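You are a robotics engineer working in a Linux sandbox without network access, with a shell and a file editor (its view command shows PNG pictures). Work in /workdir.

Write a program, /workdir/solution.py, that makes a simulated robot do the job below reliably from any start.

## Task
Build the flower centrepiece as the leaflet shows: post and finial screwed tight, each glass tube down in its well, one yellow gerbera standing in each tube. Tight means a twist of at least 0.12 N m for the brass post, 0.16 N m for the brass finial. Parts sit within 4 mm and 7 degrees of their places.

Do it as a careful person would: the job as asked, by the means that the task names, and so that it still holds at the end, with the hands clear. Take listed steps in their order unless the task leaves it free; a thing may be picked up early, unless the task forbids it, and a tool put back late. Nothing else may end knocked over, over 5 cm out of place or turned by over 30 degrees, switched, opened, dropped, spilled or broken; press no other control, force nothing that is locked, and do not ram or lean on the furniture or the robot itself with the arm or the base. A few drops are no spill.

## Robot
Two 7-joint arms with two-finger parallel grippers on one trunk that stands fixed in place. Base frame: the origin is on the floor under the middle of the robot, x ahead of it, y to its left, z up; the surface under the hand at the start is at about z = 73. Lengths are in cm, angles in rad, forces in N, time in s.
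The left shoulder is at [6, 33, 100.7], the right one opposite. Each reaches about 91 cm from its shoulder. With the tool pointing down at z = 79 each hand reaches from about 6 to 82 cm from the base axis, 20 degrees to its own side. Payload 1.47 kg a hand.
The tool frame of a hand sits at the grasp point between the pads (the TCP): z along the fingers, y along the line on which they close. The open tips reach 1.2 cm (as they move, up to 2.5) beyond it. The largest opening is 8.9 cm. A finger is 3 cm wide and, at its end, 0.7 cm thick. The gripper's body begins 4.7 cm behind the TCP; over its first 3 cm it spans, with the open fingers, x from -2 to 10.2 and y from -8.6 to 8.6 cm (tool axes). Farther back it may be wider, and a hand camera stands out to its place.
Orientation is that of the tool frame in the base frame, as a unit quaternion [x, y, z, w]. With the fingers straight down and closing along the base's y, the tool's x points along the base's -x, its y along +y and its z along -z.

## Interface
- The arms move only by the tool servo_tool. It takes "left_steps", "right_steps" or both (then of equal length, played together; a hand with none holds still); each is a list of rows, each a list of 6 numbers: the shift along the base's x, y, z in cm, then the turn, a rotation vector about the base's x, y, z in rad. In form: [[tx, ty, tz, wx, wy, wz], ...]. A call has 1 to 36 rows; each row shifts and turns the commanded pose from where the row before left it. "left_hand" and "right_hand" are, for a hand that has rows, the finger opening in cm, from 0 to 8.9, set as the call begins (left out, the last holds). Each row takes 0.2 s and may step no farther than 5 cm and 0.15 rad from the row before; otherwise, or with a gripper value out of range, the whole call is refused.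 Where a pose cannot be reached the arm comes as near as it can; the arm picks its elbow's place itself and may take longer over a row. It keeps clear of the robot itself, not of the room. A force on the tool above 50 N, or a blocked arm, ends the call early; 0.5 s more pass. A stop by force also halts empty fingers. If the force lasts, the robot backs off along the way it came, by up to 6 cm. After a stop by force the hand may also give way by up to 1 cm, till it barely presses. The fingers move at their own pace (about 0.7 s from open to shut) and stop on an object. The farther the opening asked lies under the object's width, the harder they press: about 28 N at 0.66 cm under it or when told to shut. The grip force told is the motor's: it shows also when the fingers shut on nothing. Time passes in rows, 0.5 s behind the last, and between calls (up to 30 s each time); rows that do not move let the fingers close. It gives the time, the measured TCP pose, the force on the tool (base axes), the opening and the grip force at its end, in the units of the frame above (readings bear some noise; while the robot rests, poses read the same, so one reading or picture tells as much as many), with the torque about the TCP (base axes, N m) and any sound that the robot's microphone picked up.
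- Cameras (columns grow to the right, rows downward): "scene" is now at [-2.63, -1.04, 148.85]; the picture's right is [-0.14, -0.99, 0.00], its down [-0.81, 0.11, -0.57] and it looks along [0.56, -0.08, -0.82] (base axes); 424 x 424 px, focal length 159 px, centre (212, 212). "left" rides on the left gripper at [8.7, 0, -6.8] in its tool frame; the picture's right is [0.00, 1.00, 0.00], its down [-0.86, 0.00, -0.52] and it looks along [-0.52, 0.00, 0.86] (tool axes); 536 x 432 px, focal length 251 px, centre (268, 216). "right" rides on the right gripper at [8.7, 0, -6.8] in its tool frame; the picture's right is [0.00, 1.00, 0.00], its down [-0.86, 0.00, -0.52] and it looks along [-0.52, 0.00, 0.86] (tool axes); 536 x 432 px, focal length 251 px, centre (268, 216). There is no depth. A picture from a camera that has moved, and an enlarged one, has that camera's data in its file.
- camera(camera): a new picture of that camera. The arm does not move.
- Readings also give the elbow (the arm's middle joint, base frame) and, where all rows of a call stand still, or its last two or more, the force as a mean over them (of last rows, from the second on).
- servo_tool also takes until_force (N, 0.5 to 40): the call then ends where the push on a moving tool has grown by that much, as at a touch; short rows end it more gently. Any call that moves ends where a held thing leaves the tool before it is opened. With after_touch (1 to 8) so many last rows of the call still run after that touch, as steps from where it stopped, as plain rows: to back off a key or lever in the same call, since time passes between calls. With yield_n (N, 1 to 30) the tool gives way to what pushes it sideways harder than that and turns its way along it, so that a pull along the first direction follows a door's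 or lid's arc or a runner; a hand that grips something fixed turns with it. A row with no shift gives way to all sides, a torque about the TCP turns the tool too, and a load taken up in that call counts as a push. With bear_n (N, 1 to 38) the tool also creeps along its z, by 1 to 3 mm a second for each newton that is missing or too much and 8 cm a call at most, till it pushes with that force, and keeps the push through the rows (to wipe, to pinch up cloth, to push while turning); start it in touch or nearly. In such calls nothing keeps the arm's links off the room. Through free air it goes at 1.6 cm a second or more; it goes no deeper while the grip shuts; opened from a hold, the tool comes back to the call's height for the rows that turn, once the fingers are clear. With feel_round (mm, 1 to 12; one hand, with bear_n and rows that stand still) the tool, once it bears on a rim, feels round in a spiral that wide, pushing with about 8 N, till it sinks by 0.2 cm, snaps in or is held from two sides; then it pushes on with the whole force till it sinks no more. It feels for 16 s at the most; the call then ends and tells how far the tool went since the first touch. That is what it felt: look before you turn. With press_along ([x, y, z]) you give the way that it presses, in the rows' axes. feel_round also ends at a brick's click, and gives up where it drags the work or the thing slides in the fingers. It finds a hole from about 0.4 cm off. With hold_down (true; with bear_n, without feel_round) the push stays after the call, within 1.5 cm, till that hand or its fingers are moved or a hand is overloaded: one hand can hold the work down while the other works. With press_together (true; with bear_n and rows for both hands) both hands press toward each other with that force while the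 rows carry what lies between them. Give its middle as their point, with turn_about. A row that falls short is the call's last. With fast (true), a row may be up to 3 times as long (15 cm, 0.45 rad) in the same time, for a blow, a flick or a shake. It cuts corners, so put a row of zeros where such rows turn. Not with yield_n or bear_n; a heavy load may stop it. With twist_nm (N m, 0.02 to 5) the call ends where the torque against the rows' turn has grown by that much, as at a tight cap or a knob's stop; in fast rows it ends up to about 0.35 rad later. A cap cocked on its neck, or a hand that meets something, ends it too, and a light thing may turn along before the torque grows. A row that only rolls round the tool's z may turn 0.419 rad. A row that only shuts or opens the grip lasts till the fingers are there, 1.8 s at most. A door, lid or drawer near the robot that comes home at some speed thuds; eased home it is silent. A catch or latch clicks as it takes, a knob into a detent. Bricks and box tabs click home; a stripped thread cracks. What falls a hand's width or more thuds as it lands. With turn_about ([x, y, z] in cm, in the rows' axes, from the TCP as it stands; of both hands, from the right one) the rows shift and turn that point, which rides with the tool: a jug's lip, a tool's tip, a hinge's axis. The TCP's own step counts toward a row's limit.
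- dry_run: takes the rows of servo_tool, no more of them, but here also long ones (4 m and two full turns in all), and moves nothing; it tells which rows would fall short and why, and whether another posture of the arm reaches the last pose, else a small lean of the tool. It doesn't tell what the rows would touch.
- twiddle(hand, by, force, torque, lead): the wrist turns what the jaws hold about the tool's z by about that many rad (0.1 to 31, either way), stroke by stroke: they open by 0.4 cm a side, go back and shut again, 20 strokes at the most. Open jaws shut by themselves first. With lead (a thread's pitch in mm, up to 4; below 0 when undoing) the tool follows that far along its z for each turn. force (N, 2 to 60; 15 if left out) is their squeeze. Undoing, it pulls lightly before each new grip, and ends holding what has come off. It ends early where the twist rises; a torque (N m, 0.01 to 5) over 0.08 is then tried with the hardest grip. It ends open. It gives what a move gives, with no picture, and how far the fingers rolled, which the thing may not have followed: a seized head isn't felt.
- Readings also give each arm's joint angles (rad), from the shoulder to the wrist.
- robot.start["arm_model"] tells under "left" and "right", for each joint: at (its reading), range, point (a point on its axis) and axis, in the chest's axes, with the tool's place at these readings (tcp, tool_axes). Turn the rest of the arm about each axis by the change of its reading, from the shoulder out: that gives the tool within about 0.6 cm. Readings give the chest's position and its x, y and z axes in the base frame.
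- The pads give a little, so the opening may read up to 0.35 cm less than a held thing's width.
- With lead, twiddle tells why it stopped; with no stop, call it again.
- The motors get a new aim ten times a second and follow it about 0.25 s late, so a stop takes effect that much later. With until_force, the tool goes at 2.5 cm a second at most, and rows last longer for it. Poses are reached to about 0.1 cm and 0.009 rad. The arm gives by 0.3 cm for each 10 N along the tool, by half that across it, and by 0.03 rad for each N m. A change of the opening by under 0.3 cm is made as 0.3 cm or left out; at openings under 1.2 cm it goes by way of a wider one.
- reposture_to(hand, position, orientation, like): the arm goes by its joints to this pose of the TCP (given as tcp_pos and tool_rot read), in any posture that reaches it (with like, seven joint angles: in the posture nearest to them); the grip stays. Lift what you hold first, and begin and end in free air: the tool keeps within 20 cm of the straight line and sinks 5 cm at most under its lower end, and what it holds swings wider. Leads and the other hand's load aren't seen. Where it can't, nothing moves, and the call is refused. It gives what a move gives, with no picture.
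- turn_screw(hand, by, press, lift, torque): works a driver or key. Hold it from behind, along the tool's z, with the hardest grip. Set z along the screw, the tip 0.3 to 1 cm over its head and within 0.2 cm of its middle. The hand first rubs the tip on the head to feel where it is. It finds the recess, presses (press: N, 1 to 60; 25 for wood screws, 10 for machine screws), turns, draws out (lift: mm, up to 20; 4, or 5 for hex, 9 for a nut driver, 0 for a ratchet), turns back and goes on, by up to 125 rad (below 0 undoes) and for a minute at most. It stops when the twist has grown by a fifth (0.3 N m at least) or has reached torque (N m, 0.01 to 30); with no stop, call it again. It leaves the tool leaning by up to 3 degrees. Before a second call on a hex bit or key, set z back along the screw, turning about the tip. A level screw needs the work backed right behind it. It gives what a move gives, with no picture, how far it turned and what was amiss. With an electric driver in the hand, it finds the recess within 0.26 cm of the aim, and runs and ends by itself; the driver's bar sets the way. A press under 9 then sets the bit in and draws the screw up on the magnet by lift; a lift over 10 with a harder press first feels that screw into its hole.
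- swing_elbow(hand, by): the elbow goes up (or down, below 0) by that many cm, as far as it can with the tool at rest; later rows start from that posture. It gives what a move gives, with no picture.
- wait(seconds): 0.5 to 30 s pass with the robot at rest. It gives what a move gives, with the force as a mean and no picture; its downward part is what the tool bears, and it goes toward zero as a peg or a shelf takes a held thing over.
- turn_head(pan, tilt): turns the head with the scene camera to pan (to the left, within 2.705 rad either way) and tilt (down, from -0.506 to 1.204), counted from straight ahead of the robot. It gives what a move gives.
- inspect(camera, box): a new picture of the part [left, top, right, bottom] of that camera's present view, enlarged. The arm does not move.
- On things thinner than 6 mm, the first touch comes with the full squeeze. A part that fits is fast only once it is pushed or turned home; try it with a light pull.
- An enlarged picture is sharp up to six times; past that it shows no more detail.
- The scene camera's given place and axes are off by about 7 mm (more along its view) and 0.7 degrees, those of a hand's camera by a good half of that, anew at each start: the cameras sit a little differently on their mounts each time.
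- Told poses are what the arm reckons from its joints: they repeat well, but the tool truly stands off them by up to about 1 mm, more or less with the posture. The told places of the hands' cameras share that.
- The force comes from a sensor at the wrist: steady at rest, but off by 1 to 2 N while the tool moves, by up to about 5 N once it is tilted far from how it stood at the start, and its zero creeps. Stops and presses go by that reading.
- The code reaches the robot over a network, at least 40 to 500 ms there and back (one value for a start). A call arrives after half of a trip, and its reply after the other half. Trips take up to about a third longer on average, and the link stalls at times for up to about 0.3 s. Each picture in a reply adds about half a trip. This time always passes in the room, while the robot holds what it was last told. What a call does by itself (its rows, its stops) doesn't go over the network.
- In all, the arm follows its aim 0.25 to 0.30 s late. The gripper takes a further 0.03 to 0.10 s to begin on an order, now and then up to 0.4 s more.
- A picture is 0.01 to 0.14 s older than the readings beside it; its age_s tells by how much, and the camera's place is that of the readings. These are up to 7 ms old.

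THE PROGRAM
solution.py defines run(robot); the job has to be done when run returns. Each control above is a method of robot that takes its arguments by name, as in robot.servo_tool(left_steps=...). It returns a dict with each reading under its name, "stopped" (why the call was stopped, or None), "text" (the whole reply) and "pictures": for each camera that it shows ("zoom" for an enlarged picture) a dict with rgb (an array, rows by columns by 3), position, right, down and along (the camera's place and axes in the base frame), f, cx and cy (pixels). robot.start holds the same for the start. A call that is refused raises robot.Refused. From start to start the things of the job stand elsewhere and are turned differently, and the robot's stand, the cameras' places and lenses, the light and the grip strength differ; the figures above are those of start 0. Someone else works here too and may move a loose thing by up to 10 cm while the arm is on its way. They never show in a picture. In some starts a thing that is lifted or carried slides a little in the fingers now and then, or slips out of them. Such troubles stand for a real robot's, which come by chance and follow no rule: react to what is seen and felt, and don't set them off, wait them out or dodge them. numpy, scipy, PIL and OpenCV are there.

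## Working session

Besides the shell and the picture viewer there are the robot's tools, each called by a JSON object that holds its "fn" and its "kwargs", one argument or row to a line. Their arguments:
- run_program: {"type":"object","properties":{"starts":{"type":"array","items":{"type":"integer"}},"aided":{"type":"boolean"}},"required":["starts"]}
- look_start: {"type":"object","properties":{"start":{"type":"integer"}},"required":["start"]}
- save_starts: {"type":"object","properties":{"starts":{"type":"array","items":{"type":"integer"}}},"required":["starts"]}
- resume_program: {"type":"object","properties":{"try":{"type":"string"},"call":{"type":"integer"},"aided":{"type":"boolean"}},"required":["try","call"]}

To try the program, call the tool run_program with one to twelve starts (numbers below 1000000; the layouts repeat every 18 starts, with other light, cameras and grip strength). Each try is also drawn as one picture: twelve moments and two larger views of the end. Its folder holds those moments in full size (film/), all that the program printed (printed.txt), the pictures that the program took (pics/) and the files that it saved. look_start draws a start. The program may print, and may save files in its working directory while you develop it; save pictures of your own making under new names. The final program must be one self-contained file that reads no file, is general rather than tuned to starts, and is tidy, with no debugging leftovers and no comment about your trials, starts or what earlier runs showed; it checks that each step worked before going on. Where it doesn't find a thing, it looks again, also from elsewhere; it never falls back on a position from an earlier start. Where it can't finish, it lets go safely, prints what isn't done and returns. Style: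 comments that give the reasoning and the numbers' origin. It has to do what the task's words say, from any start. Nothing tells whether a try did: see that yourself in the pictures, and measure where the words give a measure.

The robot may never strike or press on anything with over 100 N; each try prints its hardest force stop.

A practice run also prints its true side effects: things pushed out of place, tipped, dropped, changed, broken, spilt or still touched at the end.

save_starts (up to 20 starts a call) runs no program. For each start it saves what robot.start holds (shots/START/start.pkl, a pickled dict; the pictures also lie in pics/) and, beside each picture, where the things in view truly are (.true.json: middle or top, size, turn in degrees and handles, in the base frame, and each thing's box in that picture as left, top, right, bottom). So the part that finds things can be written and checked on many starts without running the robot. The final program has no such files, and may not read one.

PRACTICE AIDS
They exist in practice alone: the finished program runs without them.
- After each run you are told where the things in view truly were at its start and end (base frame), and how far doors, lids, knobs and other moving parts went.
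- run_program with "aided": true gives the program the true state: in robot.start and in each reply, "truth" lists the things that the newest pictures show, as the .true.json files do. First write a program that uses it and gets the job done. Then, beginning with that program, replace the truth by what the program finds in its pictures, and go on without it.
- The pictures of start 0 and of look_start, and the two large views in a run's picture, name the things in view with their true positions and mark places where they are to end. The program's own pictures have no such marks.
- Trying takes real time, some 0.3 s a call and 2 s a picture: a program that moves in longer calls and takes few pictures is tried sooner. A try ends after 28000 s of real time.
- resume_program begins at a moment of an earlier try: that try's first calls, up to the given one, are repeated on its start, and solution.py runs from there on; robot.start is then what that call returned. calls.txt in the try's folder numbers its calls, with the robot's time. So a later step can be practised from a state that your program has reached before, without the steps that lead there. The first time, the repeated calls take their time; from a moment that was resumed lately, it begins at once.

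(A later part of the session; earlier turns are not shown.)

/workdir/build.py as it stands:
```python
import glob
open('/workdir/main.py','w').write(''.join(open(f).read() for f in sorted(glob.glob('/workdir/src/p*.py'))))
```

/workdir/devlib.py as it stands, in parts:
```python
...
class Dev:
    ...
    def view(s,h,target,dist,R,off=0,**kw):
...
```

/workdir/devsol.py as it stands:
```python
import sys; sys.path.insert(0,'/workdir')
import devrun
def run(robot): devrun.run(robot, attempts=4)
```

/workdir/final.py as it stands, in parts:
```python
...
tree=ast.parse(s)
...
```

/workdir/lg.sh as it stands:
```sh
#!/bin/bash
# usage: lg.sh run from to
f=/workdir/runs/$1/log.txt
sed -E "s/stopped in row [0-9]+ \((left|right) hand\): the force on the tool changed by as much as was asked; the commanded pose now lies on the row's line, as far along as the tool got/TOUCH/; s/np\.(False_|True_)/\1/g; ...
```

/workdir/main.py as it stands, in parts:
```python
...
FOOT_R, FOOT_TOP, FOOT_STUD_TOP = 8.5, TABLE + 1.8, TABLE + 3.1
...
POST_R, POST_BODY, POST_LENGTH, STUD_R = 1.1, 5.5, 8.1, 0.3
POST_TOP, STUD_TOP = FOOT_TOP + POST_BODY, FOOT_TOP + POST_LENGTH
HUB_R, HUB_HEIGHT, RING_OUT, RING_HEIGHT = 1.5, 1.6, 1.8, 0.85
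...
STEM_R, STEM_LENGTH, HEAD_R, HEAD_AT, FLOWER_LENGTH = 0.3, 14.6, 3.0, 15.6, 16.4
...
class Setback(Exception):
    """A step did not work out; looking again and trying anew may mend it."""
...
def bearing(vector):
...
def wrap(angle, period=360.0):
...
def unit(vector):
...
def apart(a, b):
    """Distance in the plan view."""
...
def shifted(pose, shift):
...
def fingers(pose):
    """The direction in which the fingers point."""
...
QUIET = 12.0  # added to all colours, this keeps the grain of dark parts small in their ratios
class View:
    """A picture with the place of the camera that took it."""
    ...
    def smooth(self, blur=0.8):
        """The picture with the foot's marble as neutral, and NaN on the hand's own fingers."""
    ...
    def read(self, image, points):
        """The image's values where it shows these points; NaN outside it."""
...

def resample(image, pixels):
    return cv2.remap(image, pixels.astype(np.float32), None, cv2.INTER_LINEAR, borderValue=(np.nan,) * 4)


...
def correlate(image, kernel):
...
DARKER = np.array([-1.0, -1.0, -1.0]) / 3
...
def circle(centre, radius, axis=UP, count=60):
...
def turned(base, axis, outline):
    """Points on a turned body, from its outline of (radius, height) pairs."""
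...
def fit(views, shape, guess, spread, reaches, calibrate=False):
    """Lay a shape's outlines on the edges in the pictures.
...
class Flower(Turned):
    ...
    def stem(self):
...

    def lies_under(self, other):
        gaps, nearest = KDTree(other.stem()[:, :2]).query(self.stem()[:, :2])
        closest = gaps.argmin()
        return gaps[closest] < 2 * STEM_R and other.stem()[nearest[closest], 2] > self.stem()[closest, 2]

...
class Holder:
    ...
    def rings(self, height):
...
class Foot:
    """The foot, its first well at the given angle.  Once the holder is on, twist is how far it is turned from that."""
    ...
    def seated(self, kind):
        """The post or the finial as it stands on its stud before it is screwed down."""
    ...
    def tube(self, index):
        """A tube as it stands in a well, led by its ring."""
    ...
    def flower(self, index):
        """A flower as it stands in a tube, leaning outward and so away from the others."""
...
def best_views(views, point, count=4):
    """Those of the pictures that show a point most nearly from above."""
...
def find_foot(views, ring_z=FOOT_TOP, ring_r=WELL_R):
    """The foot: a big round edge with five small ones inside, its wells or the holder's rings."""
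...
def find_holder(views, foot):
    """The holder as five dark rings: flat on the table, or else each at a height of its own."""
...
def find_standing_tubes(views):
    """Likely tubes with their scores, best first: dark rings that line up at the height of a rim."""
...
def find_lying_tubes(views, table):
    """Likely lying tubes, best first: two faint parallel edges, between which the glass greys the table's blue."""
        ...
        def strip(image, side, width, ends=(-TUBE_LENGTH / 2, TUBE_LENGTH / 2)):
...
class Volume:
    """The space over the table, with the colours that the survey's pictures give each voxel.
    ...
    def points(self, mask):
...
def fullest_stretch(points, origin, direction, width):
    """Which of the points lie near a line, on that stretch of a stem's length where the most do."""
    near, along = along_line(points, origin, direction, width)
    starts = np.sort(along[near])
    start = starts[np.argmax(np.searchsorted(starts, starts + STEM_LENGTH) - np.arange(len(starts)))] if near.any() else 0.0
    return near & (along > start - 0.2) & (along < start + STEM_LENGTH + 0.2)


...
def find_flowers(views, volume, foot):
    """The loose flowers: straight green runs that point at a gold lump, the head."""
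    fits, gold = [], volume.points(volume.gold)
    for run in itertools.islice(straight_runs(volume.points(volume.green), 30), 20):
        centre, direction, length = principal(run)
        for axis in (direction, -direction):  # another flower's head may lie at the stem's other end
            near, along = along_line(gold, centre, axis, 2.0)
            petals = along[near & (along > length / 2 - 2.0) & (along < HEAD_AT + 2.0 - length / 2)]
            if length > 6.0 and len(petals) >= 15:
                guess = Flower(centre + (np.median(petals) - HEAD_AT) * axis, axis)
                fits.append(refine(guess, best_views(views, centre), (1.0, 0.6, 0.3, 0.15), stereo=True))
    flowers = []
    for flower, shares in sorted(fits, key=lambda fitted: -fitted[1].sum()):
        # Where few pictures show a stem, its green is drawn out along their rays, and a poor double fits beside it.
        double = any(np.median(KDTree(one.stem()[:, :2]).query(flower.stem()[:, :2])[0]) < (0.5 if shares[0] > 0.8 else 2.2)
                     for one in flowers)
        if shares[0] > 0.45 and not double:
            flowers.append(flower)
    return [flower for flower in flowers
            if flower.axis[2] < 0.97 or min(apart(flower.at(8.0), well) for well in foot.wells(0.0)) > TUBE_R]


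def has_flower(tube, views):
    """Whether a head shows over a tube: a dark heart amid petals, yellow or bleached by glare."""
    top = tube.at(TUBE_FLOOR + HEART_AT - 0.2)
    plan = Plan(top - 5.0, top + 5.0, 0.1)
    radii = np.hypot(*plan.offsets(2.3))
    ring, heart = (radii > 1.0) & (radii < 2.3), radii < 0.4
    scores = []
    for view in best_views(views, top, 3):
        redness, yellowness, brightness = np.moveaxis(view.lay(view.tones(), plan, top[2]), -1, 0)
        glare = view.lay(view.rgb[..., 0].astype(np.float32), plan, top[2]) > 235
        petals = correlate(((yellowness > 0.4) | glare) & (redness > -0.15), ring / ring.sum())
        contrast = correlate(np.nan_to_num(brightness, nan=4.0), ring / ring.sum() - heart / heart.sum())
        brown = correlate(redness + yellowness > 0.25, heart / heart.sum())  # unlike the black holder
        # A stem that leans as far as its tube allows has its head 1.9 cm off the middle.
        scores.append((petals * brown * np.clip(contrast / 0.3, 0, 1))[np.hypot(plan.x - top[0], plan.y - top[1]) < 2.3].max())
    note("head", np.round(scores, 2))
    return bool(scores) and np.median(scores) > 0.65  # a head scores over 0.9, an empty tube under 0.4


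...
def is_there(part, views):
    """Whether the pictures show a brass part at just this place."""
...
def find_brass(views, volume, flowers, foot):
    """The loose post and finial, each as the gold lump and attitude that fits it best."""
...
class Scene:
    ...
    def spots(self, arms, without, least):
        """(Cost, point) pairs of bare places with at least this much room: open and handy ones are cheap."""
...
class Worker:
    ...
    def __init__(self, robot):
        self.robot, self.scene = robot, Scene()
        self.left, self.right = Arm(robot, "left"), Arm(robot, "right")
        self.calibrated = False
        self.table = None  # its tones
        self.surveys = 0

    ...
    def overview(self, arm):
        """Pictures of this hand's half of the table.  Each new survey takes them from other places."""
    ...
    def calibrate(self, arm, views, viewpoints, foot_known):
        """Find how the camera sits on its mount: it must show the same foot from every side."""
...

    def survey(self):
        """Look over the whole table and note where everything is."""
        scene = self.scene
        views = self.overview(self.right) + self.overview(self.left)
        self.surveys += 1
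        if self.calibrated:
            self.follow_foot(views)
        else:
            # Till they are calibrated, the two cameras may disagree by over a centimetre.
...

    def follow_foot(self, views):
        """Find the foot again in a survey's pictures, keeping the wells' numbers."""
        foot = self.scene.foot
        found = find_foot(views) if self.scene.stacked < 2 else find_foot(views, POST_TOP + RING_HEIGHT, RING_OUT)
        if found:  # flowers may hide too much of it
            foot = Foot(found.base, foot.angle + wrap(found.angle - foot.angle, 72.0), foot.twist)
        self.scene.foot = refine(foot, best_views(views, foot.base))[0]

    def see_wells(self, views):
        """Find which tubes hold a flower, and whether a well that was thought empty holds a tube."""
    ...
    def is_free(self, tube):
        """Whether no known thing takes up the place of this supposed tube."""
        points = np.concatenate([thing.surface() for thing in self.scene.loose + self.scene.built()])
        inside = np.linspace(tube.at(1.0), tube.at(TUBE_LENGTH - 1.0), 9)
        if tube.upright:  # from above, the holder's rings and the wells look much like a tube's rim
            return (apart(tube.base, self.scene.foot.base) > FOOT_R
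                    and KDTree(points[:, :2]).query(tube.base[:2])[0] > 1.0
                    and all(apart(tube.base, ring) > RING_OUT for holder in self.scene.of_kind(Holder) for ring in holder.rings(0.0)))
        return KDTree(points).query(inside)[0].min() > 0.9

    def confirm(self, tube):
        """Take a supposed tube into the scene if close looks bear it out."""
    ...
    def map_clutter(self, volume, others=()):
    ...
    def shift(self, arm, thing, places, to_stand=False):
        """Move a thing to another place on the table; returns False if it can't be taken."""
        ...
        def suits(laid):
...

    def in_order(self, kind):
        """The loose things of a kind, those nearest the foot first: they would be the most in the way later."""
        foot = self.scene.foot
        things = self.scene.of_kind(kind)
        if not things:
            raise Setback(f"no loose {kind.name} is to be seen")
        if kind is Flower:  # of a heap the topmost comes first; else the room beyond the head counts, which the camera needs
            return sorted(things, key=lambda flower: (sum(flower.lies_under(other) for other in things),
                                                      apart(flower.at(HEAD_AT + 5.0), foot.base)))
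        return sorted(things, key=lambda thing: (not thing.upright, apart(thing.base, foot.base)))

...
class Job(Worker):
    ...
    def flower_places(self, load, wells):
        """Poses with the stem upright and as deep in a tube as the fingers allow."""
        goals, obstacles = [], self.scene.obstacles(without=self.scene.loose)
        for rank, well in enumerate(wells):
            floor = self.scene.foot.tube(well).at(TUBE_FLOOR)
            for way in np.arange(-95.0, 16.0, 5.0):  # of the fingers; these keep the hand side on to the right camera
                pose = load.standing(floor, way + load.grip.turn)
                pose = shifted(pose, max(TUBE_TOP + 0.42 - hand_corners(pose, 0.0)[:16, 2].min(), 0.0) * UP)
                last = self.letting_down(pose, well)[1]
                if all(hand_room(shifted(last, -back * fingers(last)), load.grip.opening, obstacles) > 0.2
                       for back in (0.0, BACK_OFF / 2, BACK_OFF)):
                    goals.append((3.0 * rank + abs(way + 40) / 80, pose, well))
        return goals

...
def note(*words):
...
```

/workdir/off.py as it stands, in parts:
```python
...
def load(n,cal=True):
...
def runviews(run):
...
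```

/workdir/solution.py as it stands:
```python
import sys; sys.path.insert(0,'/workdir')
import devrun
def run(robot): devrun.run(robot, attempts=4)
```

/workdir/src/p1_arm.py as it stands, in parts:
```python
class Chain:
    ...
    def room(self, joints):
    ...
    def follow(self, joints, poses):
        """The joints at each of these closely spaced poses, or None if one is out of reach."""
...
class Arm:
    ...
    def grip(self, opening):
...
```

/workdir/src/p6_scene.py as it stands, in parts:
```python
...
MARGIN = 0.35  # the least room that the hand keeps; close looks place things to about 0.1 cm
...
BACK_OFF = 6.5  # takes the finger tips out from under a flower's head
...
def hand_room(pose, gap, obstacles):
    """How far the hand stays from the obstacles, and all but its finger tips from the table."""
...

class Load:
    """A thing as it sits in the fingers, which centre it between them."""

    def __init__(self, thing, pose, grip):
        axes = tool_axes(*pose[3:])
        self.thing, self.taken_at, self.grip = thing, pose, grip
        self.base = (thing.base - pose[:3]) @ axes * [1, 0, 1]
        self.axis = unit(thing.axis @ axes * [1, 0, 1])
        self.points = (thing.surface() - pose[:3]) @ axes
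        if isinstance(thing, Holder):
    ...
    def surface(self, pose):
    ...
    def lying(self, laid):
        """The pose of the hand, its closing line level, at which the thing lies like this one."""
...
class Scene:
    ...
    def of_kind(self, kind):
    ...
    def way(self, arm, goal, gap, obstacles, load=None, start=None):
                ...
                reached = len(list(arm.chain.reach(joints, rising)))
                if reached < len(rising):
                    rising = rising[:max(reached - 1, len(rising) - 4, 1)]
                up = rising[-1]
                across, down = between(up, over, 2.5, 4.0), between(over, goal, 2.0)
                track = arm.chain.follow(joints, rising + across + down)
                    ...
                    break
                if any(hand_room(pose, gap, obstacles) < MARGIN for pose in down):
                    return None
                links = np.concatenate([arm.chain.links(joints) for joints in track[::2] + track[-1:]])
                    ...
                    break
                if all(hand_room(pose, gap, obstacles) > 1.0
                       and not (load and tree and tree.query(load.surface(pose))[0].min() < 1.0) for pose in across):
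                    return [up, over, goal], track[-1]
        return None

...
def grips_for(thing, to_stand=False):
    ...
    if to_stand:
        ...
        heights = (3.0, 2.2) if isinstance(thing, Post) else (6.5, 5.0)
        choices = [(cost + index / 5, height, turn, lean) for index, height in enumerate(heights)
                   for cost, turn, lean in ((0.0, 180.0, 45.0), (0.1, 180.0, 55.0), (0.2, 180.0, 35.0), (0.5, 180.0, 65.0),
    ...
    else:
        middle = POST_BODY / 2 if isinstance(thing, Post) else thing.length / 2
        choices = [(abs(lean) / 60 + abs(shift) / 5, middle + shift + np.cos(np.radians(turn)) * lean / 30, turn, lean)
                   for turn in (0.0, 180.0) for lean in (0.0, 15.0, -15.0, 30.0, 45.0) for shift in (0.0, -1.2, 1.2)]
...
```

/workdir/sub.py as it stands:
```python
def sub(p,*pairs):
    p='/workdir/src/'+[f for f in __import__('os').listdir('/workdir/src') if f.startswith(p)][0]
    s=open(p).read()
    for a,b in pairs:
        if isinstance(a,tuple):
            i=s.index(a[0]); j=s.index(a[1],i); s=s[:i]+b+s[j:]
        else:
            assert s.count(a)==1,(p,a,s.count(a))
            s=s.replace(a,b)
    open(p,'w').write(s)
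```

```bash
cd /workdir; sed -n 150,158p runs/053_start77/calls.txt | cut -c1-400; ./lg.sh 053_start68 640 700
```

```text
150 231.1 s inspect
151 232.3 s servo_tool
152 233.8 s servo_tool
153 234.8 s servo_tool
154 236.1 s servo_tool
155 238.2 s servo_tool
156 240.3 s servo_tool
157 241.4 s wait
158 242.5 s wait
#640 v91 plant [ 0.02 -0.02 0.11] [ 46.8 -10.5 86.7 -70. 72.2 0. ] [-0.5 0.3 0.4] est [ 47.33 -11.81 82.88] TRUE [47.4, -11.9, 82.6] yaw -85.0 tilt 0 z [74.4, 90.8]
#649 v93 lean 5.7 [ 0.19 -0.01 212.13] [ 46.7 -11.95 82.51] [0.92 0.79 0.85 0.54] TRUE [46.5, -12.0, 82.6] yaw -86.0 tilt 6 z [74.1, 91.1]
#654 v94 head [1.] (2.8,-5.8 t5) (6.3,1.3 t3) (-4.9,-4.6 t6)
#654 v94 STEP flower 4 
#656 v95 foot [51.36 -7.35 73. ] 11.5 -1.4805093230311637 [0.58 0.19 0.25 0.42 0.52 0.38 0.44 0.48 0.56 0.75 0.62] TRUE [51.2, -7.4, 74.5] yaw 10.0 tilt 0 z [73.0, 76.1]
#660 v96 see flower [51.31 12.57 75.9 ] [-0.2 0.98 0. ] [0.98 0.85] TRUE [49.6, 20.5, 75.9] yaw 117.0 tilt 90 z [73.0, 78.7]
#660 v96 grip flower [ 11.9 1.6 0. -17.99 0. 2.6 0. ] 
#665 v97 see flower [51.18 12.46 75.4 ] [-0.2 0.98 -0.01] [0.81 0.6 ] TRUE [49.6, 20.5, 75.9] yaw 117.0 tilt 90 z [73.0, 78.7]
#672 v97 gripped 0.56 [ 0. 0.02 -0.07] [-0.2 0. 0. ] 
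#677 v98 stem [-2.18 0.08 0.01] [[0.71 0.15]] est [ 52.08 -1.37 101.03] TRUE [51.8, -1.0, 101.0] yaw -50.0 tilt 0 z [92.8, 109.2]
#677 v98 PRINT Setback: the stem is not to be seen under the left hand. 
#681 v98 set down [0.07 0.09 0.01] [-0.3 0.4 0.3] 
```

```bash
cd /workdir; cat off.py t23.py | head -60; ls runs/053_start68/pics | sed -n 95,102p; grep -h " stem " runs/053*/log.txt | awk '{print $5,$6,$7,$8,$9,$10,$11,$12}' | sed -E 's/est.*//' | paste - - - | column -t | cut -c1-200
```

```text
import pickle,glob,sys,time,os
os.system('python3 /workdir/build.py')
from main import *
from mont import mont
np.set_printoptions(precision=3,suppress=True,linewidth=220)
class FA:
    def __init__(s,side): s.side=side; s.mount=np.zeros(6); s.white=np.ones(3,np.float32)
def mkview(d,A):
    v=View.__new__(View); v.__dict__.update(d); v.arm=A[d['side']]; return v
def load(n,cal=True):
    f=sorted(glob.glob(f'/workdir/runs/*_start{n}/survey.pkl'))[-1]; D=pickle.load(open(f,'rb'))
    A={s:FA(s) for s in('left','right')}
    if cal and os.path.exists(f'/workdir/cal/{n}.pkl'):
        for s,(m,w) in pickle.load(open(f'/workdir/cal/{n}.pkl','rb')).items(): A[s].mount=m; A[s].white=w
    V=[mkview(d,A) for d in D['views']]
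    T={}
    for t in D['truth']:
        k=[k for k in('foot','holder','glass','gerbera','post','finial','stand','rest') if k in t['name']]
        if k and not any(np.linalg.norm(np.array(t['centre'])-u['centre'])<.5 for u in T.get(k[0],[])): T.setdefault(k[0],[]).append(t)
    return V,T,A
def starts(): return sorted({int(f.split('_start')[1].split('/')[0]) for f in glob.glob('/workdir/runs/*/survey.pkl')})
def top(img):
    img=np.nan_to_num(np.asarray(img,float))[::-1,::-1]
    if img.ndim==2: img=np.repeat(img[...,None],3,2)
    return np.clip(img,0,255).astype('u1')[:,:,::-1].copy()
def overlay(v,bodies,s=1):
    im=cv2.resize(v.rgb[:,:,::-1].copy(),None,fx=s,fy=s,interpolation=cv2.INTER_CUBIC)
    sm=v.rgb.astype('f')
    for b,c in bodies:
        t=Trace(v,sm,b,c,.2)
        for u,w in t.outline(b):
            u,w=int(round((u+.5)*s-.5)),int(round((w+.5)*s-.5))
            if 0<=u<im.shape[1] and 0<=w<im.shape[0]: im[w,u]=(0,0,255)
    return im
def runviews(run):
    d=sorted(glob.glob(f'/workdir/runs/{run}' if run[-1]=='/' else f'/workdir/runs/{run}*/'))[-1]; D=pickle.load(open(d+'views.pkl','rb'))
    A={s:FA(s) for s in('left','right')}
    for s,(m,w) in D['cal'].items(): A[s].mount=m; A[s].white=w
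    V=[]
    files=[f for f in sorted(glob.glob(d+'pics/*.png'),key=lambda f:int(os.path.basename(f).split('_')[0])) if not os.path.basename(f).startswith('000')]
    if files[-1].endswith('scene.png'): files=files[:-2]
    for m,f in zip(D['views'],files[-len(D['views']):]):
        v=mkview(m,A); v.file=f; V.append(v)
    def get(i):
        v=V[i]
        if not hasattr(v,'rgb'): v.rgb=cv2.imread(v.file)[:,:,::-1].copy()
        return v
    return get,D
def surveys(run):
    """The view index ranges of the surveys of a run: 18 unzoomed pictures in a row."""
    get,D=runviews(run); f=[v['focal'] for v in D['views']]; f0=min(f[:9]); out=[]; i=0
    while i<len(f):
        j=i
        while j<len(f) and f[j]<1.12*f0 and abs(D['views'][j]['pose'][4]-31.1)<0.5 and abs(D['views'][j]['pose'][3]%360)<1 and D['views'][j]['pose'][2]>99 and (j-i)<18: j+=1
        if j-i>=14: out.append((i,j)); i=j
        else: i+=1
    return get,D,out
from off import *
import main,re
def jobat(run,n):
316_zoom.json
316_zoom.png
322_zoom.json
322_zoom.png
327_zoom.json
327_zoom.png
332_zoom.json
332_zoom.pngbash: column: command not found
```

```bash
cd /workdir; grep -h " stem " runs/053*/log.txt | sed -E 's/.*stem //; s/est.*//; s/ +/ /g' | paste - - - - | cut -c1-200
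cat > t27.py <<'E'
from off import *
get,D=runviews('053_start68')
v=get(97); print(v.file); cv2.imwrite('view/a.png',v.rgb[:,:,::-1])
E
python3 t27.py
```

```text
[ 0.05 -0.21 0. ] [[0.88 0.83]] 	[ 0.17 -0.01 0.01] [[0.96 0.83]] 	[-0.12 -0.2 0.01] [[0.98 0.85]] 	[ 0.06 -0.18 0.01] [[0.96 0.83]] 
[-0. -0.12 0. ] [[0.96 0.85]] 	[-0.03 0.1 -0.02] [[0.96 0.85]] 	[-0.05 0.11 -0.02] [[0.96 0.85]] 	[-0.04 0.02 -0.01] [[0.98 0.85]] 
[ 0.14 0.65 -0.06] [[0.96 0.88]] 	[ 0.09 0.42 -0.04] [[0.96 0.88]] 	[ 0.25 -0.03 -0.01] [[0.73 0.85]] 	[ 0.22 -0.04 -0.01] [[0.96 0.9 ]] 
[ 0.23 -0.15 -0. ] [[0.96 0.85]] 	[-2.18 0.08 0.01] [[0.71 0.15]] 	is not to be seen under the left hand. 	[-1.07 -0.3 0.01] [[0.83 0.15]] 
[ 0.22 -0.63 0.01] [[0.98 0.83]] 	[-0.1 0. -0.01] [[0.92 0.83]] 	[-0.15 0.04 -0. ] [[0.96 0.88]] 	[-0.07 -0.03 -0.01] [[0.96 0.83]] 
[ 0.2 0.44 -0.04] [[0.96 0.88]] 	[ 0.2 0.3 -0.03] [[0.96 0.85]] 	[ 0.1 0.16 -0.01] [[0.96 0.83]] 	[ 0.07 0.04 -0. ] [[0.81 0.52]] 
[-0.03 0.16 -0.01] [[0.94 0.88]] 	[ 0.03 -0.14 0.01] [[0.94 0.88]] 	[-0.01 -0.09 -0.01] [[0.96 0.9 ]] 	[ 0.05 0.29 -0.02] [[0.96 0.83]] 
[-0.2 0.39 -0.02] [[0.92 0.83]] 	[ 0.09 0.14 -0.01] [[0.94 0.77]] 	[-0.1 -0.34 -0. ] [[0.96 0.9 ]] 	[-0.03 -0.23 0. ] [[0.96 0.85]] 
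[-0.29 -0.28 0.01] [[0.94 0.83]] 	[ 0.2 -0.08 -0.01] [[0.94 0.85]] 	[ 0.29 -0.02 -0.01] [[0.94 0.83]] 	[ 0.16 -0.29 0.01] [[0.96 0.85]] 
[ 0.34 -0.19 0. ] [[0.96 0.83]] 	[-0.57 -0.23 0.06] [[0.9 0.77]] 	[ 0.2 -0.01 -0.03] [[0.77 0.85]] 	[ 0.07 0.12 -0.02] [[0.98 0.88]] 
[ 0.14 0.11 -0.02] [[0.9 0.83]] 	[ 0.07 0.09 -0.03] [[0.96 0.9 ]] 	[ 0.29 -0.59 0.02] [[0.9 0.79]] 	[ 0. -0.37 0.01] [[0.96 0.85]] 
[ 0.18 -0.33 0.01] [[0.96 0.85]] 	[ 0.21 -0.29 -0.01] [[0.98 0.85]] 	[ 0.28 -0.1 -0.01] [[0.96 0.9 ]] 	[ 0.28 0.39 -0.04] [[0.96 0.85]] 
[-0.16 0.02 0. ] [[0.96 0.85]] 	[ 0.42 0.03 -0.01] [[0.96 0.88]] 	[ 0.12 -0.09 0.01] [[0.96 0.85]] 	[ 0.15 -0.01 -0. ] [[0.96 0.9 ]] 
[ 0.18 -0.13 -0.01] [[0.96 0.83]] 	[ 0. -0.24 0. ] [[0.96 0.85]] 	[ 0.05 -0.35 -0. ] [[0.98 0.85]] 	[ 0. -0.49 0.02] [[0.98 0.83]] 
[ 0.05 -0.32 0.01] [[0.96 0.83]] 			
/workdir/runs/053_start68/pics/729_zoom.png
```

View /workdir/view/a.png

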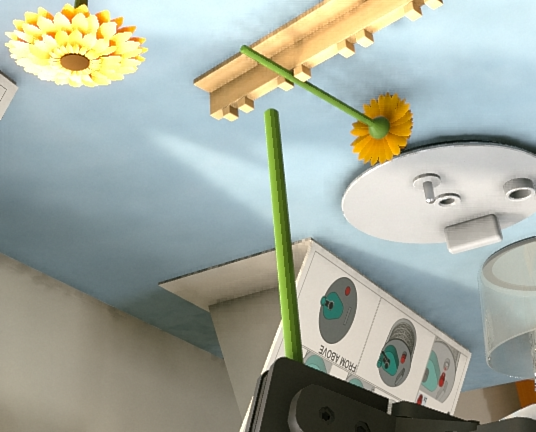

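```bash
cd /workdir; cat > e3.py <<'E'
from sub import sub
sub('p8', ('''        change, shares = fit([view], shape, np.zeros(3), [1.0, 0.6, 0.15], (2.0, 1.0, 0.5, 0.25, 0.15))
''','''        # A wide search finds a stem that has slid; a narrow one is not led astray by another stem behind it.
        reaches = (2.0, 1.0, 0.5, 0.25, 0.15)
        change, shares = max((fit([view], shape, np.zeros(3), [1.0, 0.6, 0.15], reaches[first:]) for first in range(3)),
                             key=lambda fitted: fitted[1].sum())
'''))
sub('p6', ('''        cost += 0.005 * np.linalg.norm(self.bare - without.middle, axis=1)
''','''        cost += 0.005 * np.linalg.norm(self.bare - without.middle, axis=1)
        # What is dropped near the table's front edge rolls off it.
        cost += 0.12 * np.maximum(self.bare[:, 0].min(initial=np.inf) + 8.0 - self.bare[:, 0], 0)
'''))
E
python3 e3.py; python3 build.py; cat t23.py; cat > t28.py <<'E'
from off import *
import pickle,glob
for d in sorted(glob.glob('runs/053*/')):
    S=pickle.load(open(d+'snaps.pkl','rb')); s=pickle.loads(S[min(S)]); sc=s['job']['scene']
    post=[t for t in sc.loose if t.name=='post'][0]
    class A: shoulder=np.array([6,-33,100.7])
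    print(d[-8:],sc.bare[:,0].min().round(1),len(sc.bare),[(round(c,2),p[:2].round().tolist()) for c,p in sc.spots([A],post,4.0)][:5])
E
python3 t28.py | sed 's/np.float64//g'
```

```text
from off import *
import main,re
def jobat(run,n):
    S=pickle.loads(pickle.load(open(run+'/snaps.pkl','rb'))[n])
    class R: pass
    r=R(); r.start=S['start']; job=Job(r); job.__dict__.update(S['job'])
    for a in(job.left,job.right): a.__dict__.update(S['arms'][a.side])
    return job
if __name__=='__main__':
  orig=Scene.way_up
  for run in sorted(glob.glob('runs/042*')+glob.glob('runs/048*')):
    log=open(run+'/log.txt').read(); out=[]
    for n,k in re.findall(r'#(\d+) t\d+ v\d+ STEP flower (\d)',log):
        if k not in "345": continue
        try: job=jobat(run,int(n))
        except Exception as e: continue
        sc,arm=job.scene,job.left
        if not sc.of_kind(Flower): continue
        wells = sorted(sc.tubes - sc.flowers, key=lambda well: -apart(sc.foot.tube(well).base, arm.shoulder))
        th=job.in_order(Flower)[0]; res=[]
        for f in (lambda *a:True,orig):
            Scene.way_up=f
            g=sc.choose_grip(arm,th,grips_for(th,True),lambda load: job.flower_places(load,wells[:1]),job.obstacles(arm,[th]))
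            if g is None: res.append('None'); continue
            res.append('%.1f/%d/%d/%d'%(g.height,g.turn,g.lean,g.roll))
        out.append(k+':'+(res[0] if res[0]==res[1] else res[0]+'->'+res[1]))
    print(run[5:],' '.join(out),flush=True)
start66/ 38.0 2601 [((0.34), [52.0, -43.0]), ((0.46), [53.0, -53.0]), ((0.63), [53.0, -48.0]), ((0.74), [57.0, -41.0]), ((0.79), [48.0, -12.0])]
start67/ 28.1 3130 [((0.28), [36.0, -53.0]), ((0.58), [60.0, -9.0]), ((0.68), [67.0, -53.0]), ((0.69), [55.0, -8.0]), ((0.7), [61.0, -14.0])]
start68/ 38.0 2744 [((0.68), [52.0, -31.0]), ((0.78), [56.0, -38.0]), ((0.88), [53.0, -35.0]), ((0.91), [55.0, -43.0]), ((0.95), [70.0, -33.0])]
start69/ 32.6 3338 [((0.22), [43.0, -49.0]), ((0.47), [47.0, -47.0]), ((0.58), [52.0, -46.0]), ((0.62), [61.0, -49.0]), ((0.63), [44.0, -53.0])]
start70/ 32.6 2884 [((0.37), [45.0, -39.0]), ((0.61), [42.0, -36.0]), ((0.75), [47.0, -35.0]), ((0.75), [47.0, -43.0]), ((0.87), [42.0, -4.0])]
start71/ 42.5 2435 [((0.78), [51.0, -35.0]), ((0.79), [51.0, -4.0]), ((0.92), [49.0, -43.0]), ((0.94), [59.0, -35.0]), ((1.03), [50.0, -21.0])]
start72/ 32.6 2866 [((0.02), [44.0, -42.0]), ((0.3), [48.0, -38.0]), ((0.54), [49.0, -43.0]), ((0.55), [50.0, -34.0]), ((0.76), [52.0, -30.0])]
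start73/ 32.6 3001 [((0.36), [41.0, -43.0]), ((0.7), [60.0, -32.0]), ((0.74), [45.0, -42.0]), ((0.78), [52.0, -32.0]), ((0.85), [58.0, -16.0])]
start74/ 38.0 2759 [((0.63), [46.0, -29.0]), ((0.87), [48.0, -15.0]), ((0.91), [50.0, -31.0]), ((0.95), [46.0, -49.0]), ((1.05), [52.0, -12.0])]
start75/ 32.6 2713 [((0.72), [47.0, -36.0]), ((0.78), [45.0, -40.0]), ((0.87), [41.0, -42.0]), ((0.95), [41.0, -21.0]), ((1.0), [51.0, -35.0])]
start76/ 32.6 2948 [((0.5), [43.0, -38.0]), ((0.71), [61.0, -36.0]), ((0.74), [47.0, -35.0]), ((0.78), [57.0, -35.0]), ((0.83), [63.0, -18.0])]
start77/ 38.0 2618 [((0.62), [51.0, -39.0]), ((0.83), [47.0, -36.0]), ((0.92), [52.0, -43.0]), ((0.94), [55.0, -29.0]), ((0.97), [46.0, 3.0])]
```

```bash
cd /workdir; awk 'length>120 && !/^ *note\(/ {print FILENAME":"FNR": "$0}' src/*.py; cat sub.py
```

```text
src/p2_view.py:159:     return correlate(field.real, ring * np.cos(angle)) + correlate(field.imag, ring * np.sin(angle)), correlate(seen, ring)
src/p4_things.py:161:         return [(turned(ring, self.axis, ((RING_OUT, 0.0), (RING_OUT, RING_HEIGHT))), DARKER) for ring in self.rings(0.0)]
src/p4_things.py:217:         return Foot(self.base + change[:3], self.angle + change[3], None if self.twist is None else self.twist + change[4])
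src/p5_find.py:180:     start = starts[np.argmax(np.searchsorted(starts, starts + STEM_LENGTH) - np.arange(len(starts)))] if near.any() else 0.0
src/p5_find.py:191:         near = max((fullest_stretch(points, ones[k], unit(others[k] - ones[k]), 0.6) for k in tried), key=np.sum, default=0)
src/p5_find.py:213:         double = any(np.median(KDTree(one.stem()[:, :2]).query(flower.stem()[:, :2])[0]) < (0.5 if shares[0] > 0.8 else 2.2)
src/p5_find.py:235:         scores.append((petals * brown * np.clip(contrast / 0.3, 0, 1))[np.hypot(plan.x - top[0], plan.y - top[1]) < 2.3].max())
src/p6_scene.py:178:         """The poses, mostly none, by which a load that fell under the centrepiece's overhang gets out before it rises."""
src/p6_scene.py:193:             if arm.chain.follow(arm.joints, path) and all(hand_room(pose, arm.gap, obstacles) > MARGIN for pose in path):
src/p6_scene.py:282:                    for cost, turn, lean in ((0.0, 180.0, 45.0), (0.1, 180.0, 55.0), (0.2, 180.0, 35.0), (0.5, 180.0, 65.0),
src/p7_worker.py:65:         """An enlarged picture of a point, by default from above, and with nothing in the line of sight if that can be."""
src/p7_worker.py:119:         marble = np.nanmedian(np.concatenate([view.read(view.smooth() - QUIET, circle(top, 3.2)) for view in views]), axis=0)
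src/p7_worker.py:137:             self.calibrate(self.left, views, ((38, toward, 40), (27, toward, 40), (28, toward + 30, 55), (26, toward - 40, 45),
src/p7_worker.py:141:             self.table = np.nanmedian(np.concatenate([view.read(view.tones(), ring) for view in best_views(views, scene.foot.base)]), axis=0)
src/p7_worker.py:184:         scene.flowers = {well: scene.foot.flower(well) for well in scene.tubes if has_flower(scene.foot.tube(well), views)}
src/p7_worker.py:208:                     and all(apart(tube.base, ring) > RING_OUT for holder in self.scene.of_kind(Holder) for ring in holder.rings(0.0)))
src/p7_worker.py:346:         return [(cost, shifted(load.taken_at, spot - middle), None) for cost, spot in self.scene.spots([arm], load.thing, 8.0)]
src/p7_worker.py:376:         choices = ((cost, spot, bearing(taker.shoulder - spot) + turn) for turn in (-70, 70, -35, 35, 0, -110, 110, -150, 150)
src/p7_worker.py:382:         return bool(choices) and self.shift(arm, thing, lambda load: [(cost, load.lying(laid), None) for cost, laid in choices])
src/p7_worker.py:390:         if kind is Flower:  # of a heap the topmost comes first; else the room beyond the head counts, which the camera needs
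src/p8_job.py:268:         """Take a planted stem anew and lift it upright; returns the pose to plant it at, or None if there is no room."""
src/p8_job.py:278:             places = all(hand_room(pose, opening, obstacles) > 0.15 for pose in path) and self.flower_places(load, [well])
src/p8_job.py:298:         wells = sorted(scene.tubes - set(scene.flowers), key=lambda well: -apart(scene.foot.tube(well).base, arm.shoulder))
def sub(p,*pairs):
    p='/workdir/src/'+[f for f in __import__('os').listdir('/workdir/src') if f.startswith(p)][0]
    s=open(p).read()
    for a,b in pairs:
        if isinstance(a,tuple):
            i=s.index(a[0]); j=s.index(a[1],i); s=s[:i]+b+s[j:]
        else:
            assert s.count(a)==1,(p,a,s.count(a))
            s=s.replace(a,b)
    open(p,'w').write(s)
```

```bash
cd /workdir; cp -r src src_bak1; cat > e4.py <<'E'
from sub import sub
sub('p2', ('''    return correlate(field.real, ring * np.cos(angle)) + correlate(field.imag, ring * np.sin(angle)), correlate(seen, ring)
''','''    votes = correlate(field.real, ring * np.cos(angle)) + correlate(field.imag, ring * np.sin(angle))
    return votes, correlate(seen, ring)
'''),
('''def resample(image, pixels):''','''def median_at(images, views, points):
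    """The median of what the views' images hold where they show these points."""
    return np.nanmedian(np.concatenate([view.read(image, points) for image, view in zip(images, views)]), axis=0)


def resample(image, pixels):'''))
sub('p4', ('''        return [(turned(ring, self.axis, ((RING_OUT, 0.0), (RING_OUT, RING_HEIGHT))), DARKER) for ring in self.rings(0.0)]
''','''        outline = ((RING_OUT, 0.0), (RING_OUT, RING_HEIGHT))
        return [(turned(ring, self.axis, outline), DARKER) for ring in self.rings(0.0)]
'''),
('''        return Foot(self.base + change[:3], self.angle + change[3], None if self.twist is None else self.twist + change[4])
''','''        twist = None if self.twist is None else self.twist + change[4]
        return Foot(self.base + change[:3], self.angle + change[3], twist)
'''),
('''    def lies_under(self, other):
        gaps, nearest = KDTree(other.stem()[:, :2]).query(self.stem()[:, :2])
''','''    def gaps_to(self, other):
        """For each point of the stem: how far off in the plan the other stem is, and which point of it is nearest."""
        return KDTree(other.stem()[:, :2]).query(self.stem()[:, :2])

    def lies_under(self, other):
        gaps, nearest = self.gaps_to(other)
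'''))
sub('p5', ('''    starts = np.sort(along[near])
    start = starts[np.argmax(np.searchsorted(starts, starts + STEM_LENGTH) - np.arange(len(starts)))] if near.any() else 0.0
''','''    if not near.any():
        return near
    starts = np.sort(along[near])
    start = starts[np.argmax(np.searchsorted(starts, starts + STEM_LENGTH) - np.arange(len(starts)))]
'''),
('''        near = max((fullest_stretch(points, ones[k], unit(others[k] - ones[k]), 0.6) for k in tried), key=np.sum, default=0)
''','''        stretches = (fullest_stretch(points, ones[k], unit(others[k] - ones[k]), 0.6) for k in tried)
        near = max(stretches, key=np.sum, default=0)
'''),
(('''        double = any(np.median(''','''            flowers.append(flower)'''),'''        double = any(np.median(flower.gaps_to(one)[0]) < (0.5 if shares[0] > 0.8 else 2.2) for one in flowers)
        if shares[0] > 0.45 and not double:
'''),
('''        # A stem that leans as far as its tube allows has its head 1.9 cm off the middle.
        scores.append((petals * brown * np.clip(contrast / 0.3, 0, 1))[np.hypot(plan.x - top[0], plan.y - top[1]) < 2.3].max())
''','''        scores.append((petals * brown * np.clip(contrast / 0.3, 0, 1))[near].max())
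'''),
('''    ring, heart = (radii > 1.0) & (radii < 2.3), radii < 0.4
''','''    ring, heart = (radii > 1.0) & (radii < 2.3), radii < 0.4
    # A stem that leans as far as its tube allows has its head 1.9 cm off the middle.
    near = np.hypot(plan.x - top[0], plan.y - top[1]) < 2.3
'''))
sub('p6', ('''"""The poses, mostly none, by which a load that fell under the centrepiece's overhang gets out before it rises."""''',
'''"""The poses by which a load that fell under the centrepiece's overhang gets out before it rises, if any."""'''),
('''            if arm.chain.follow(arm.joints, path) and all(hand_room(pose, arm.gap, obstacles) > MARGIN for pose in path):
''','''            if arm.chain.follow(arm.joints, path) and hand_clears(path, arm.gap, obstacles):
'''),
('''class Load:
''','''def hand_clears(path, gap, obstacles, margin=MARGIN):
    return all(hand_room(pose, gap, obstacles) > margin for pose in path)


class Load:
'''),
('''                if any(hand_room(pose, gap, obstacles) < MARGIN for pose in down):
''','''                if not hand_clears(down, gap, obstacles):
'''),
('''                if all(hand_room(pose, gap, obstacles) > 1.0
                       and not (load and tree and tree.query(load.surface(pose))[0].min() < 1.0) for pose in across):
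''','''                brushes = load and tree and any(tree.query(load.surface(pose))[0].min() < 1.0 for pose in across)
                if not brushes and hand_clears(across, gap, obstacles, 1.0):
'''),
(('''        choices = [(cost + index / 5, height, turn, lean) for index''','''    else:
        middle = POST_BODY / 2'''),'''        holds = ((0.0, 180.0, 45.0), (0.1, 180.0, 55.0), (0.2, 180.0, 35.0), (0.5, 180.0, 65.0),
                 (0.5, 0.0, -35.0), (0.6, 0.0, -25.0), (0.8, 0.0, -15.0))
        choices = [(cost + index / 5, height, turn, lean)
                   for index, height in enumerate(heights) for cost, turn, lean in holds]
'''))
sub('p7', ('''"""An enlarged picture of a point, by default from above, and with nothing in the line of sight if that can be."""''',
'''"""An enlarged picture of a point, by default from above, and by a clear line of sight if there is one."""'''),
('''        marble = np.nanmedian(np.concatenate([view.read(view.smooth() - QUIET, circle(top, 3.2)) for view in views]), axis=0)
''','''        marble = median_at(map(View.smooth, views), views, circle(top, 3.2)) - QUIET
'''),
(('''    def survey(self):''','''    def follow_foot(self, views):'''),'''    def set_up(self, views):
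        """Find the foot in the first pictures, calibrate both cameras on it, and learn the table's colour."""
        scene = self.scene
        # Till they are calibrated, the two cameras may disagree by over a centimetre.
        scene.foot = (find_foot([view for view in views if view.arm is self.right])
                      or find_foot([view for view in views if view.arm is self.left]))
        if scene.foot is None:
            raise Setback("the foot is not to be seen")
        viewpoints = ((40, 0, 31), (26, 0, 31), (27, 80, 0), (27, -80, 0), (27, 0, 0))  # distance, yaw, lean
        self.calibrate(self.right, views, viewpoints, foot_known=False)
        yaw = bearing(scene.foot.base - self.left.shoulder)
        viewpoints = ((38, yaw, 40), (27, yaw, 40), (28, yaw + 30, 55), (26, yaw - 40, 45), (27, yaw, 15))
        self.calibrate(self.left, views, viewpoints, foot_known=True)
        views = best_views(views, scene.foot.base)
        self.table = median_at(map(View.tones, views), views, circle(scene.foot.base, FOOT_R + 2.5))

    def survey(self):
        """Look over the whole table and note where everything is."""
        scene = self.scene
        views = self.overview(self.right) + self.overview(self.left)
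        self.surveys += 1
        if self.table is None:
            self.set_up(views)
        else:
            self.follow_foot(views)
        volume = Volume(views, self.table)
        flowers = find_flowers(views, volume, scene.foot)
        scene.loose = flowers + self.see_stack(views, find_brass(views, volume, flowers, scene.foot))
        if scene.fast == 3:
            self.see_wells(views)
        self.see_loose_tubes(views, volume)
        self.map_clutter(volume)
        note("survey", [(thing.name, thing.middle.round(1), thing.upright) for thing in scene.loose])

    def see_stack(self, views, brass):
        """Find how many of post, holder and finial are on the foot; returns those of the others that are seen."""
        scene = self.scene
        holder = find_holder(views, scene.foot) if scene.fast < 3 else None
        if holder and apart(holder.base, scene.foot.base) < 0.5 and abs(holder.base[2] - POST_TOP) < 0.4:
            scene.stacked, scene.foot.twist = max(scene.stacked, 2), wrap(holder.angle - scene.foot.angle, 72.0)
            holder = None
        parts = [brass.get("post"), holder, brass.get("finial")]
        # A part that lies about has come off the stack.  One that slipped over its stud may have dropped onto it.
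        scene.stacked = next((index for index in range(scene.fast, scene.stacked) if parts[index]), scene.stacked)
        if scene.stacked in (0, 2) and is_there(scene.foot.seated(Finial if scene.stacked else Post), views):
            scene.stacked += 1
        if scene.stacked < 2:
            scene.foot.twist = None
        return [part for part in parts[scene.stacked:] if part]

    def see_loose_tubes(self, views, volume):
        """Take close looks at the likeliest tubes, standing ones first, till none is missing."""
        missing = 5 - len(self.scene.tubes)
        standing = [tube for tube, _ in find_standing_tubes(views) if self.is_free(tube)]
        self.map_clutter(volume, standing[:missing])

        def candidates():
            yield from standing[:missing + 2]
            yield from [tube for tube, _ in find_lying_tubes(views, self.table) if self.is_free(tube)][:missing + 2]

        likely = candidates()
        while len(self.scene.of_kind(Tube)) < missing and (tube := next(likely, None)):
            self.confirm(tube)

'''),
('''        self.calibrated = False
        self.table = None  # its tones
''','''        self.table = None  # its tones, known once the cameras are calibrated
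'''),
('''        scene.flowers = {well: scene.foot.flower(well) for well in scene.tubes if has_flower(scene.foot.tube(well), views)}
''','''        filled = [well for well in scene.tubes if has_flower(scene.foot.tube(well), views)]
        scene.flowers = {well: scene.foot.flower(well) for well in filled}
'''),
('''            return (apart(tube.base, self.scene.foot.base) > FOOT_R
                    and KDTree(points[:, :2]).query(tube.base[:2])[0] > 1.0
                    and all(apart(tube.base, ring) > RING_OUT for holder in self.scene.of_kind(Holder) for ring in holder.rings(0.0)))
''','''            rings = [ring for holder in self.scene.of_kind(Holder) for ring in holder.rings(0.0)]
            return (apart(tube.base, self.scene.foot.base) > FOOT_R
                    and KDTree(points[:, :2]).query(tube.base[:2])[0] > 1.0
                    and all(apart(tube.base, ring) > RING_OUT for ring in rings))
'''),
('''        return [(cost, shifted(load.taken_at, spot - middle), None) for cost, spot in self.scene.spots([arm], load.thing, 8.0)]
''','''        return [(cost, shifted(load.taken_at, spot - middle), None)
                for cost, spot in self.scene.spots([arm], load.thing, 8.0)]
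'''),
(('''        choices = ((cost, spot, bearing(taker.shoulder''','''    def in_order(self, kind):'''),'''        ways = ((cost, spot, bearing(taker.shoulder - spot) + turn)
                for turn in (-70, 70, -35, 35, 0, -110, 110, -150, 150) for cost, spot in spots)
        # A round thing rolls a little when it is let go, so the choice has to hold to either side.
        good = ((cost, thing.lying(spot, way)) for cost, spot, way in ways
                if all(suits(thing.lying(spot, way + off)) for off in (-10.0, 10.0)))
        choices = list(itertools.islice(good, 16))
        note("lay open", arm.side, [(laid.middle.round(0), round(bearing(laid.axis))) for _, laid in choices])

        def laying(load):
            return [(cost, load.lying(laid), None) for cost, laid in choices]

        return bool(choices) and self.shift(arm, thing, laying)

'''),
('''        if kind is Flower:  # of a heap the topmost comes first; else the room beyond the head counts, which the camera needs
''','''        if kind is Flower:
            # Of a heap the topmost comes first.  Else what counts is the place beyond the head, where the camera goes.
'''))
sub('p8', ('''"""Take a planted stem anew and lift it upright; returns the pose to plant it at, or None if there is no room."""''',
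'''"""Take a planted stem anew and lift it upright; returns the pose to plant it at, or None for lack of room."""'''),
('''            places = all(hand_room(pose, opening, obstacles) > 0.15 for pose in path) and self.flower_places(load, [well])
''','''            places = hand_clears(path, opening, obstacles, 0.15) and self.flower_places(load, [well])
'''),
('''                if all(hand_room(shifted(last, -back * fingers(last)), load.grip.opening, obstacles) > 0.2
                       for back in (0.0, BACK_OFF / 2, BACK_OFF)):
''','''                leaving = [shifted(last, -back * fingers(last)) for back in (0.0, BACK_OFF / 2, BACK_OFF)]
                if hand_clears(leaving, load.grip.opening, obstacles, 0.2):
'''),
('''        wells = sorted(scene.tubes - set(scene.flowers), key=lambda well: -apart(scene.foot.tube(well).base, arm.shoulder))
''','''        empty = scene.tubes - set(scene.flowers)
        wells = sorted(empty, key=lambda well: -apart(scene.foot.tube(well).base, arm.shoulder))
'''))
E
python3 e4.py; python3 final.py; grep -n "calibrated" src/*.py *.py | grep -v "^main\|^safe\|^solution" | head; head -c 300 src/p1_arm.py; tail -n 3 src/p6_scene.py; python3 -m pyflakes solution.py 2>&1 | head; python3 -m pycodestyle --max-line-length=120 solution.py 2>&1 | head
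```

```text
unused in __init__ {'count'}
unused names []
lines 2319 over 120: 0
src/p7_worker.py:17:        self.table = None  # its tones, known once the cameras are calibrated
src/p7_worker.py:124:        # Till they are calibrated, the two cameras may disagree by over a centimetre.
e4.py:86:        # Till they are calibrated, the two cameras may disagree by over a centimetre.
e4.py:148:('''        self.calibrated = False
e4.py:150:''','''        self.table = None  # its tones, known once the cameras are calibrated

class Chain:
    """An arm's kinematics, to foresee what the servo makes of a path."""

    def __init__(self, start, side):
        model = start["arm_model"][side]
        chest, origin = np.array(start["chest axes"]).T, np.array(start["chest position"])
        self.zero, self.limits = np.array(                   for turn in (0.0, 180.0) for lean in (0.0, 15.0, -15.0, 30.0, 45.0) for shift in (0.0, -1.2, 1.2)]
    return [(cost + extra, low_grip(thing, *choice, clear=clear))
            for cost, *choice in choices for extra, clear in ((0.0, 0.25), (2.0, 0.55))]
python3.13: No module named pyflakes
python3.13: No module named pycodestyle
```

```bash
cd /workdir; cat > e5.py <<'E'
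import glob
T={'p1':'The arms','p2':'Pictures','p3':'Fitting outlines to pictures','p4':'The parts','p5':'Finding the parts','p6':'Planning grips and ways','p7':'Handling','p8':'The job'}
for f in sorted(glob.glob('src/p*.py')):
    s=open(f).read().strip('\n')+'\n'; k=f[4:6]
    if k in T:
        s='\n\n# '+('--- %s '%T[k]).ljust(78,'-')+'\n\n'+s
    open(f,'w').write(s)
E
python3 e5.py
cat >> final.py <<'E'
import symtable,builtins
top=symtable.symtable(s,'solution.py','exec'); G={x.get_name() for x in top.get_symbols() if x.is_assigned() or x.is_imported() or x.is_namespace()}
def walk(t):
    for x in t.get_symbols():
        if x.is_global() and x.is_referenced() and x.get_name() not in G and not hasattr(builtins,x.get_name()): print('UNDEFINED',x.get_name(),'in',t.get_name())
    for c in t.get_children(): walk(c)
walk(top)
attrs={n.attr for n in ast.walk(tree) if isinstance(n,ast.Attribute) and isinstance(n.value,ast.Name) and n.value.id in('self','scene','arm','foot','load') and isinstance(n.ctx,ast.Load)}
defined={n.attr for n in ast.walk(tree) if isinstance(n,ast.Attribute) and isinstance(n.ctx,ast.Store)}|{n.name for n in ast.walk(tree) if isinstance(n,ast.FunctionDef)}|{n.id for n in ast.walk(tree) if isinstance(n,ast.Name) and isinstance(n.ctx,ast.Store)}
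print('undefined attrs',attrs-defined)
loaded={n.attr for n in ast.walk(tree) if isinstance(n,ast.Attribute) and isinstance(n.ctx,ast.Load)}
print('attrs never read',{n.attr for n in ast.walk(tree) if isinstance(n,ast.Attribute) and isinstance(n.ctx,ast.Store)}-loaded)
print('triple blank',len(re.findall(r'\n\n\n\n',s)),'trailing',len(re.findall(r' \n',s)))
E
python3 final.py; cp devsol.py solution.py
```

```text
unused in __init__ {'count'}
unused names []
lines 2335 over 120: 0
undefined attrs set()
attrs never read {'force'}
triple blank 0 trailing 0
```

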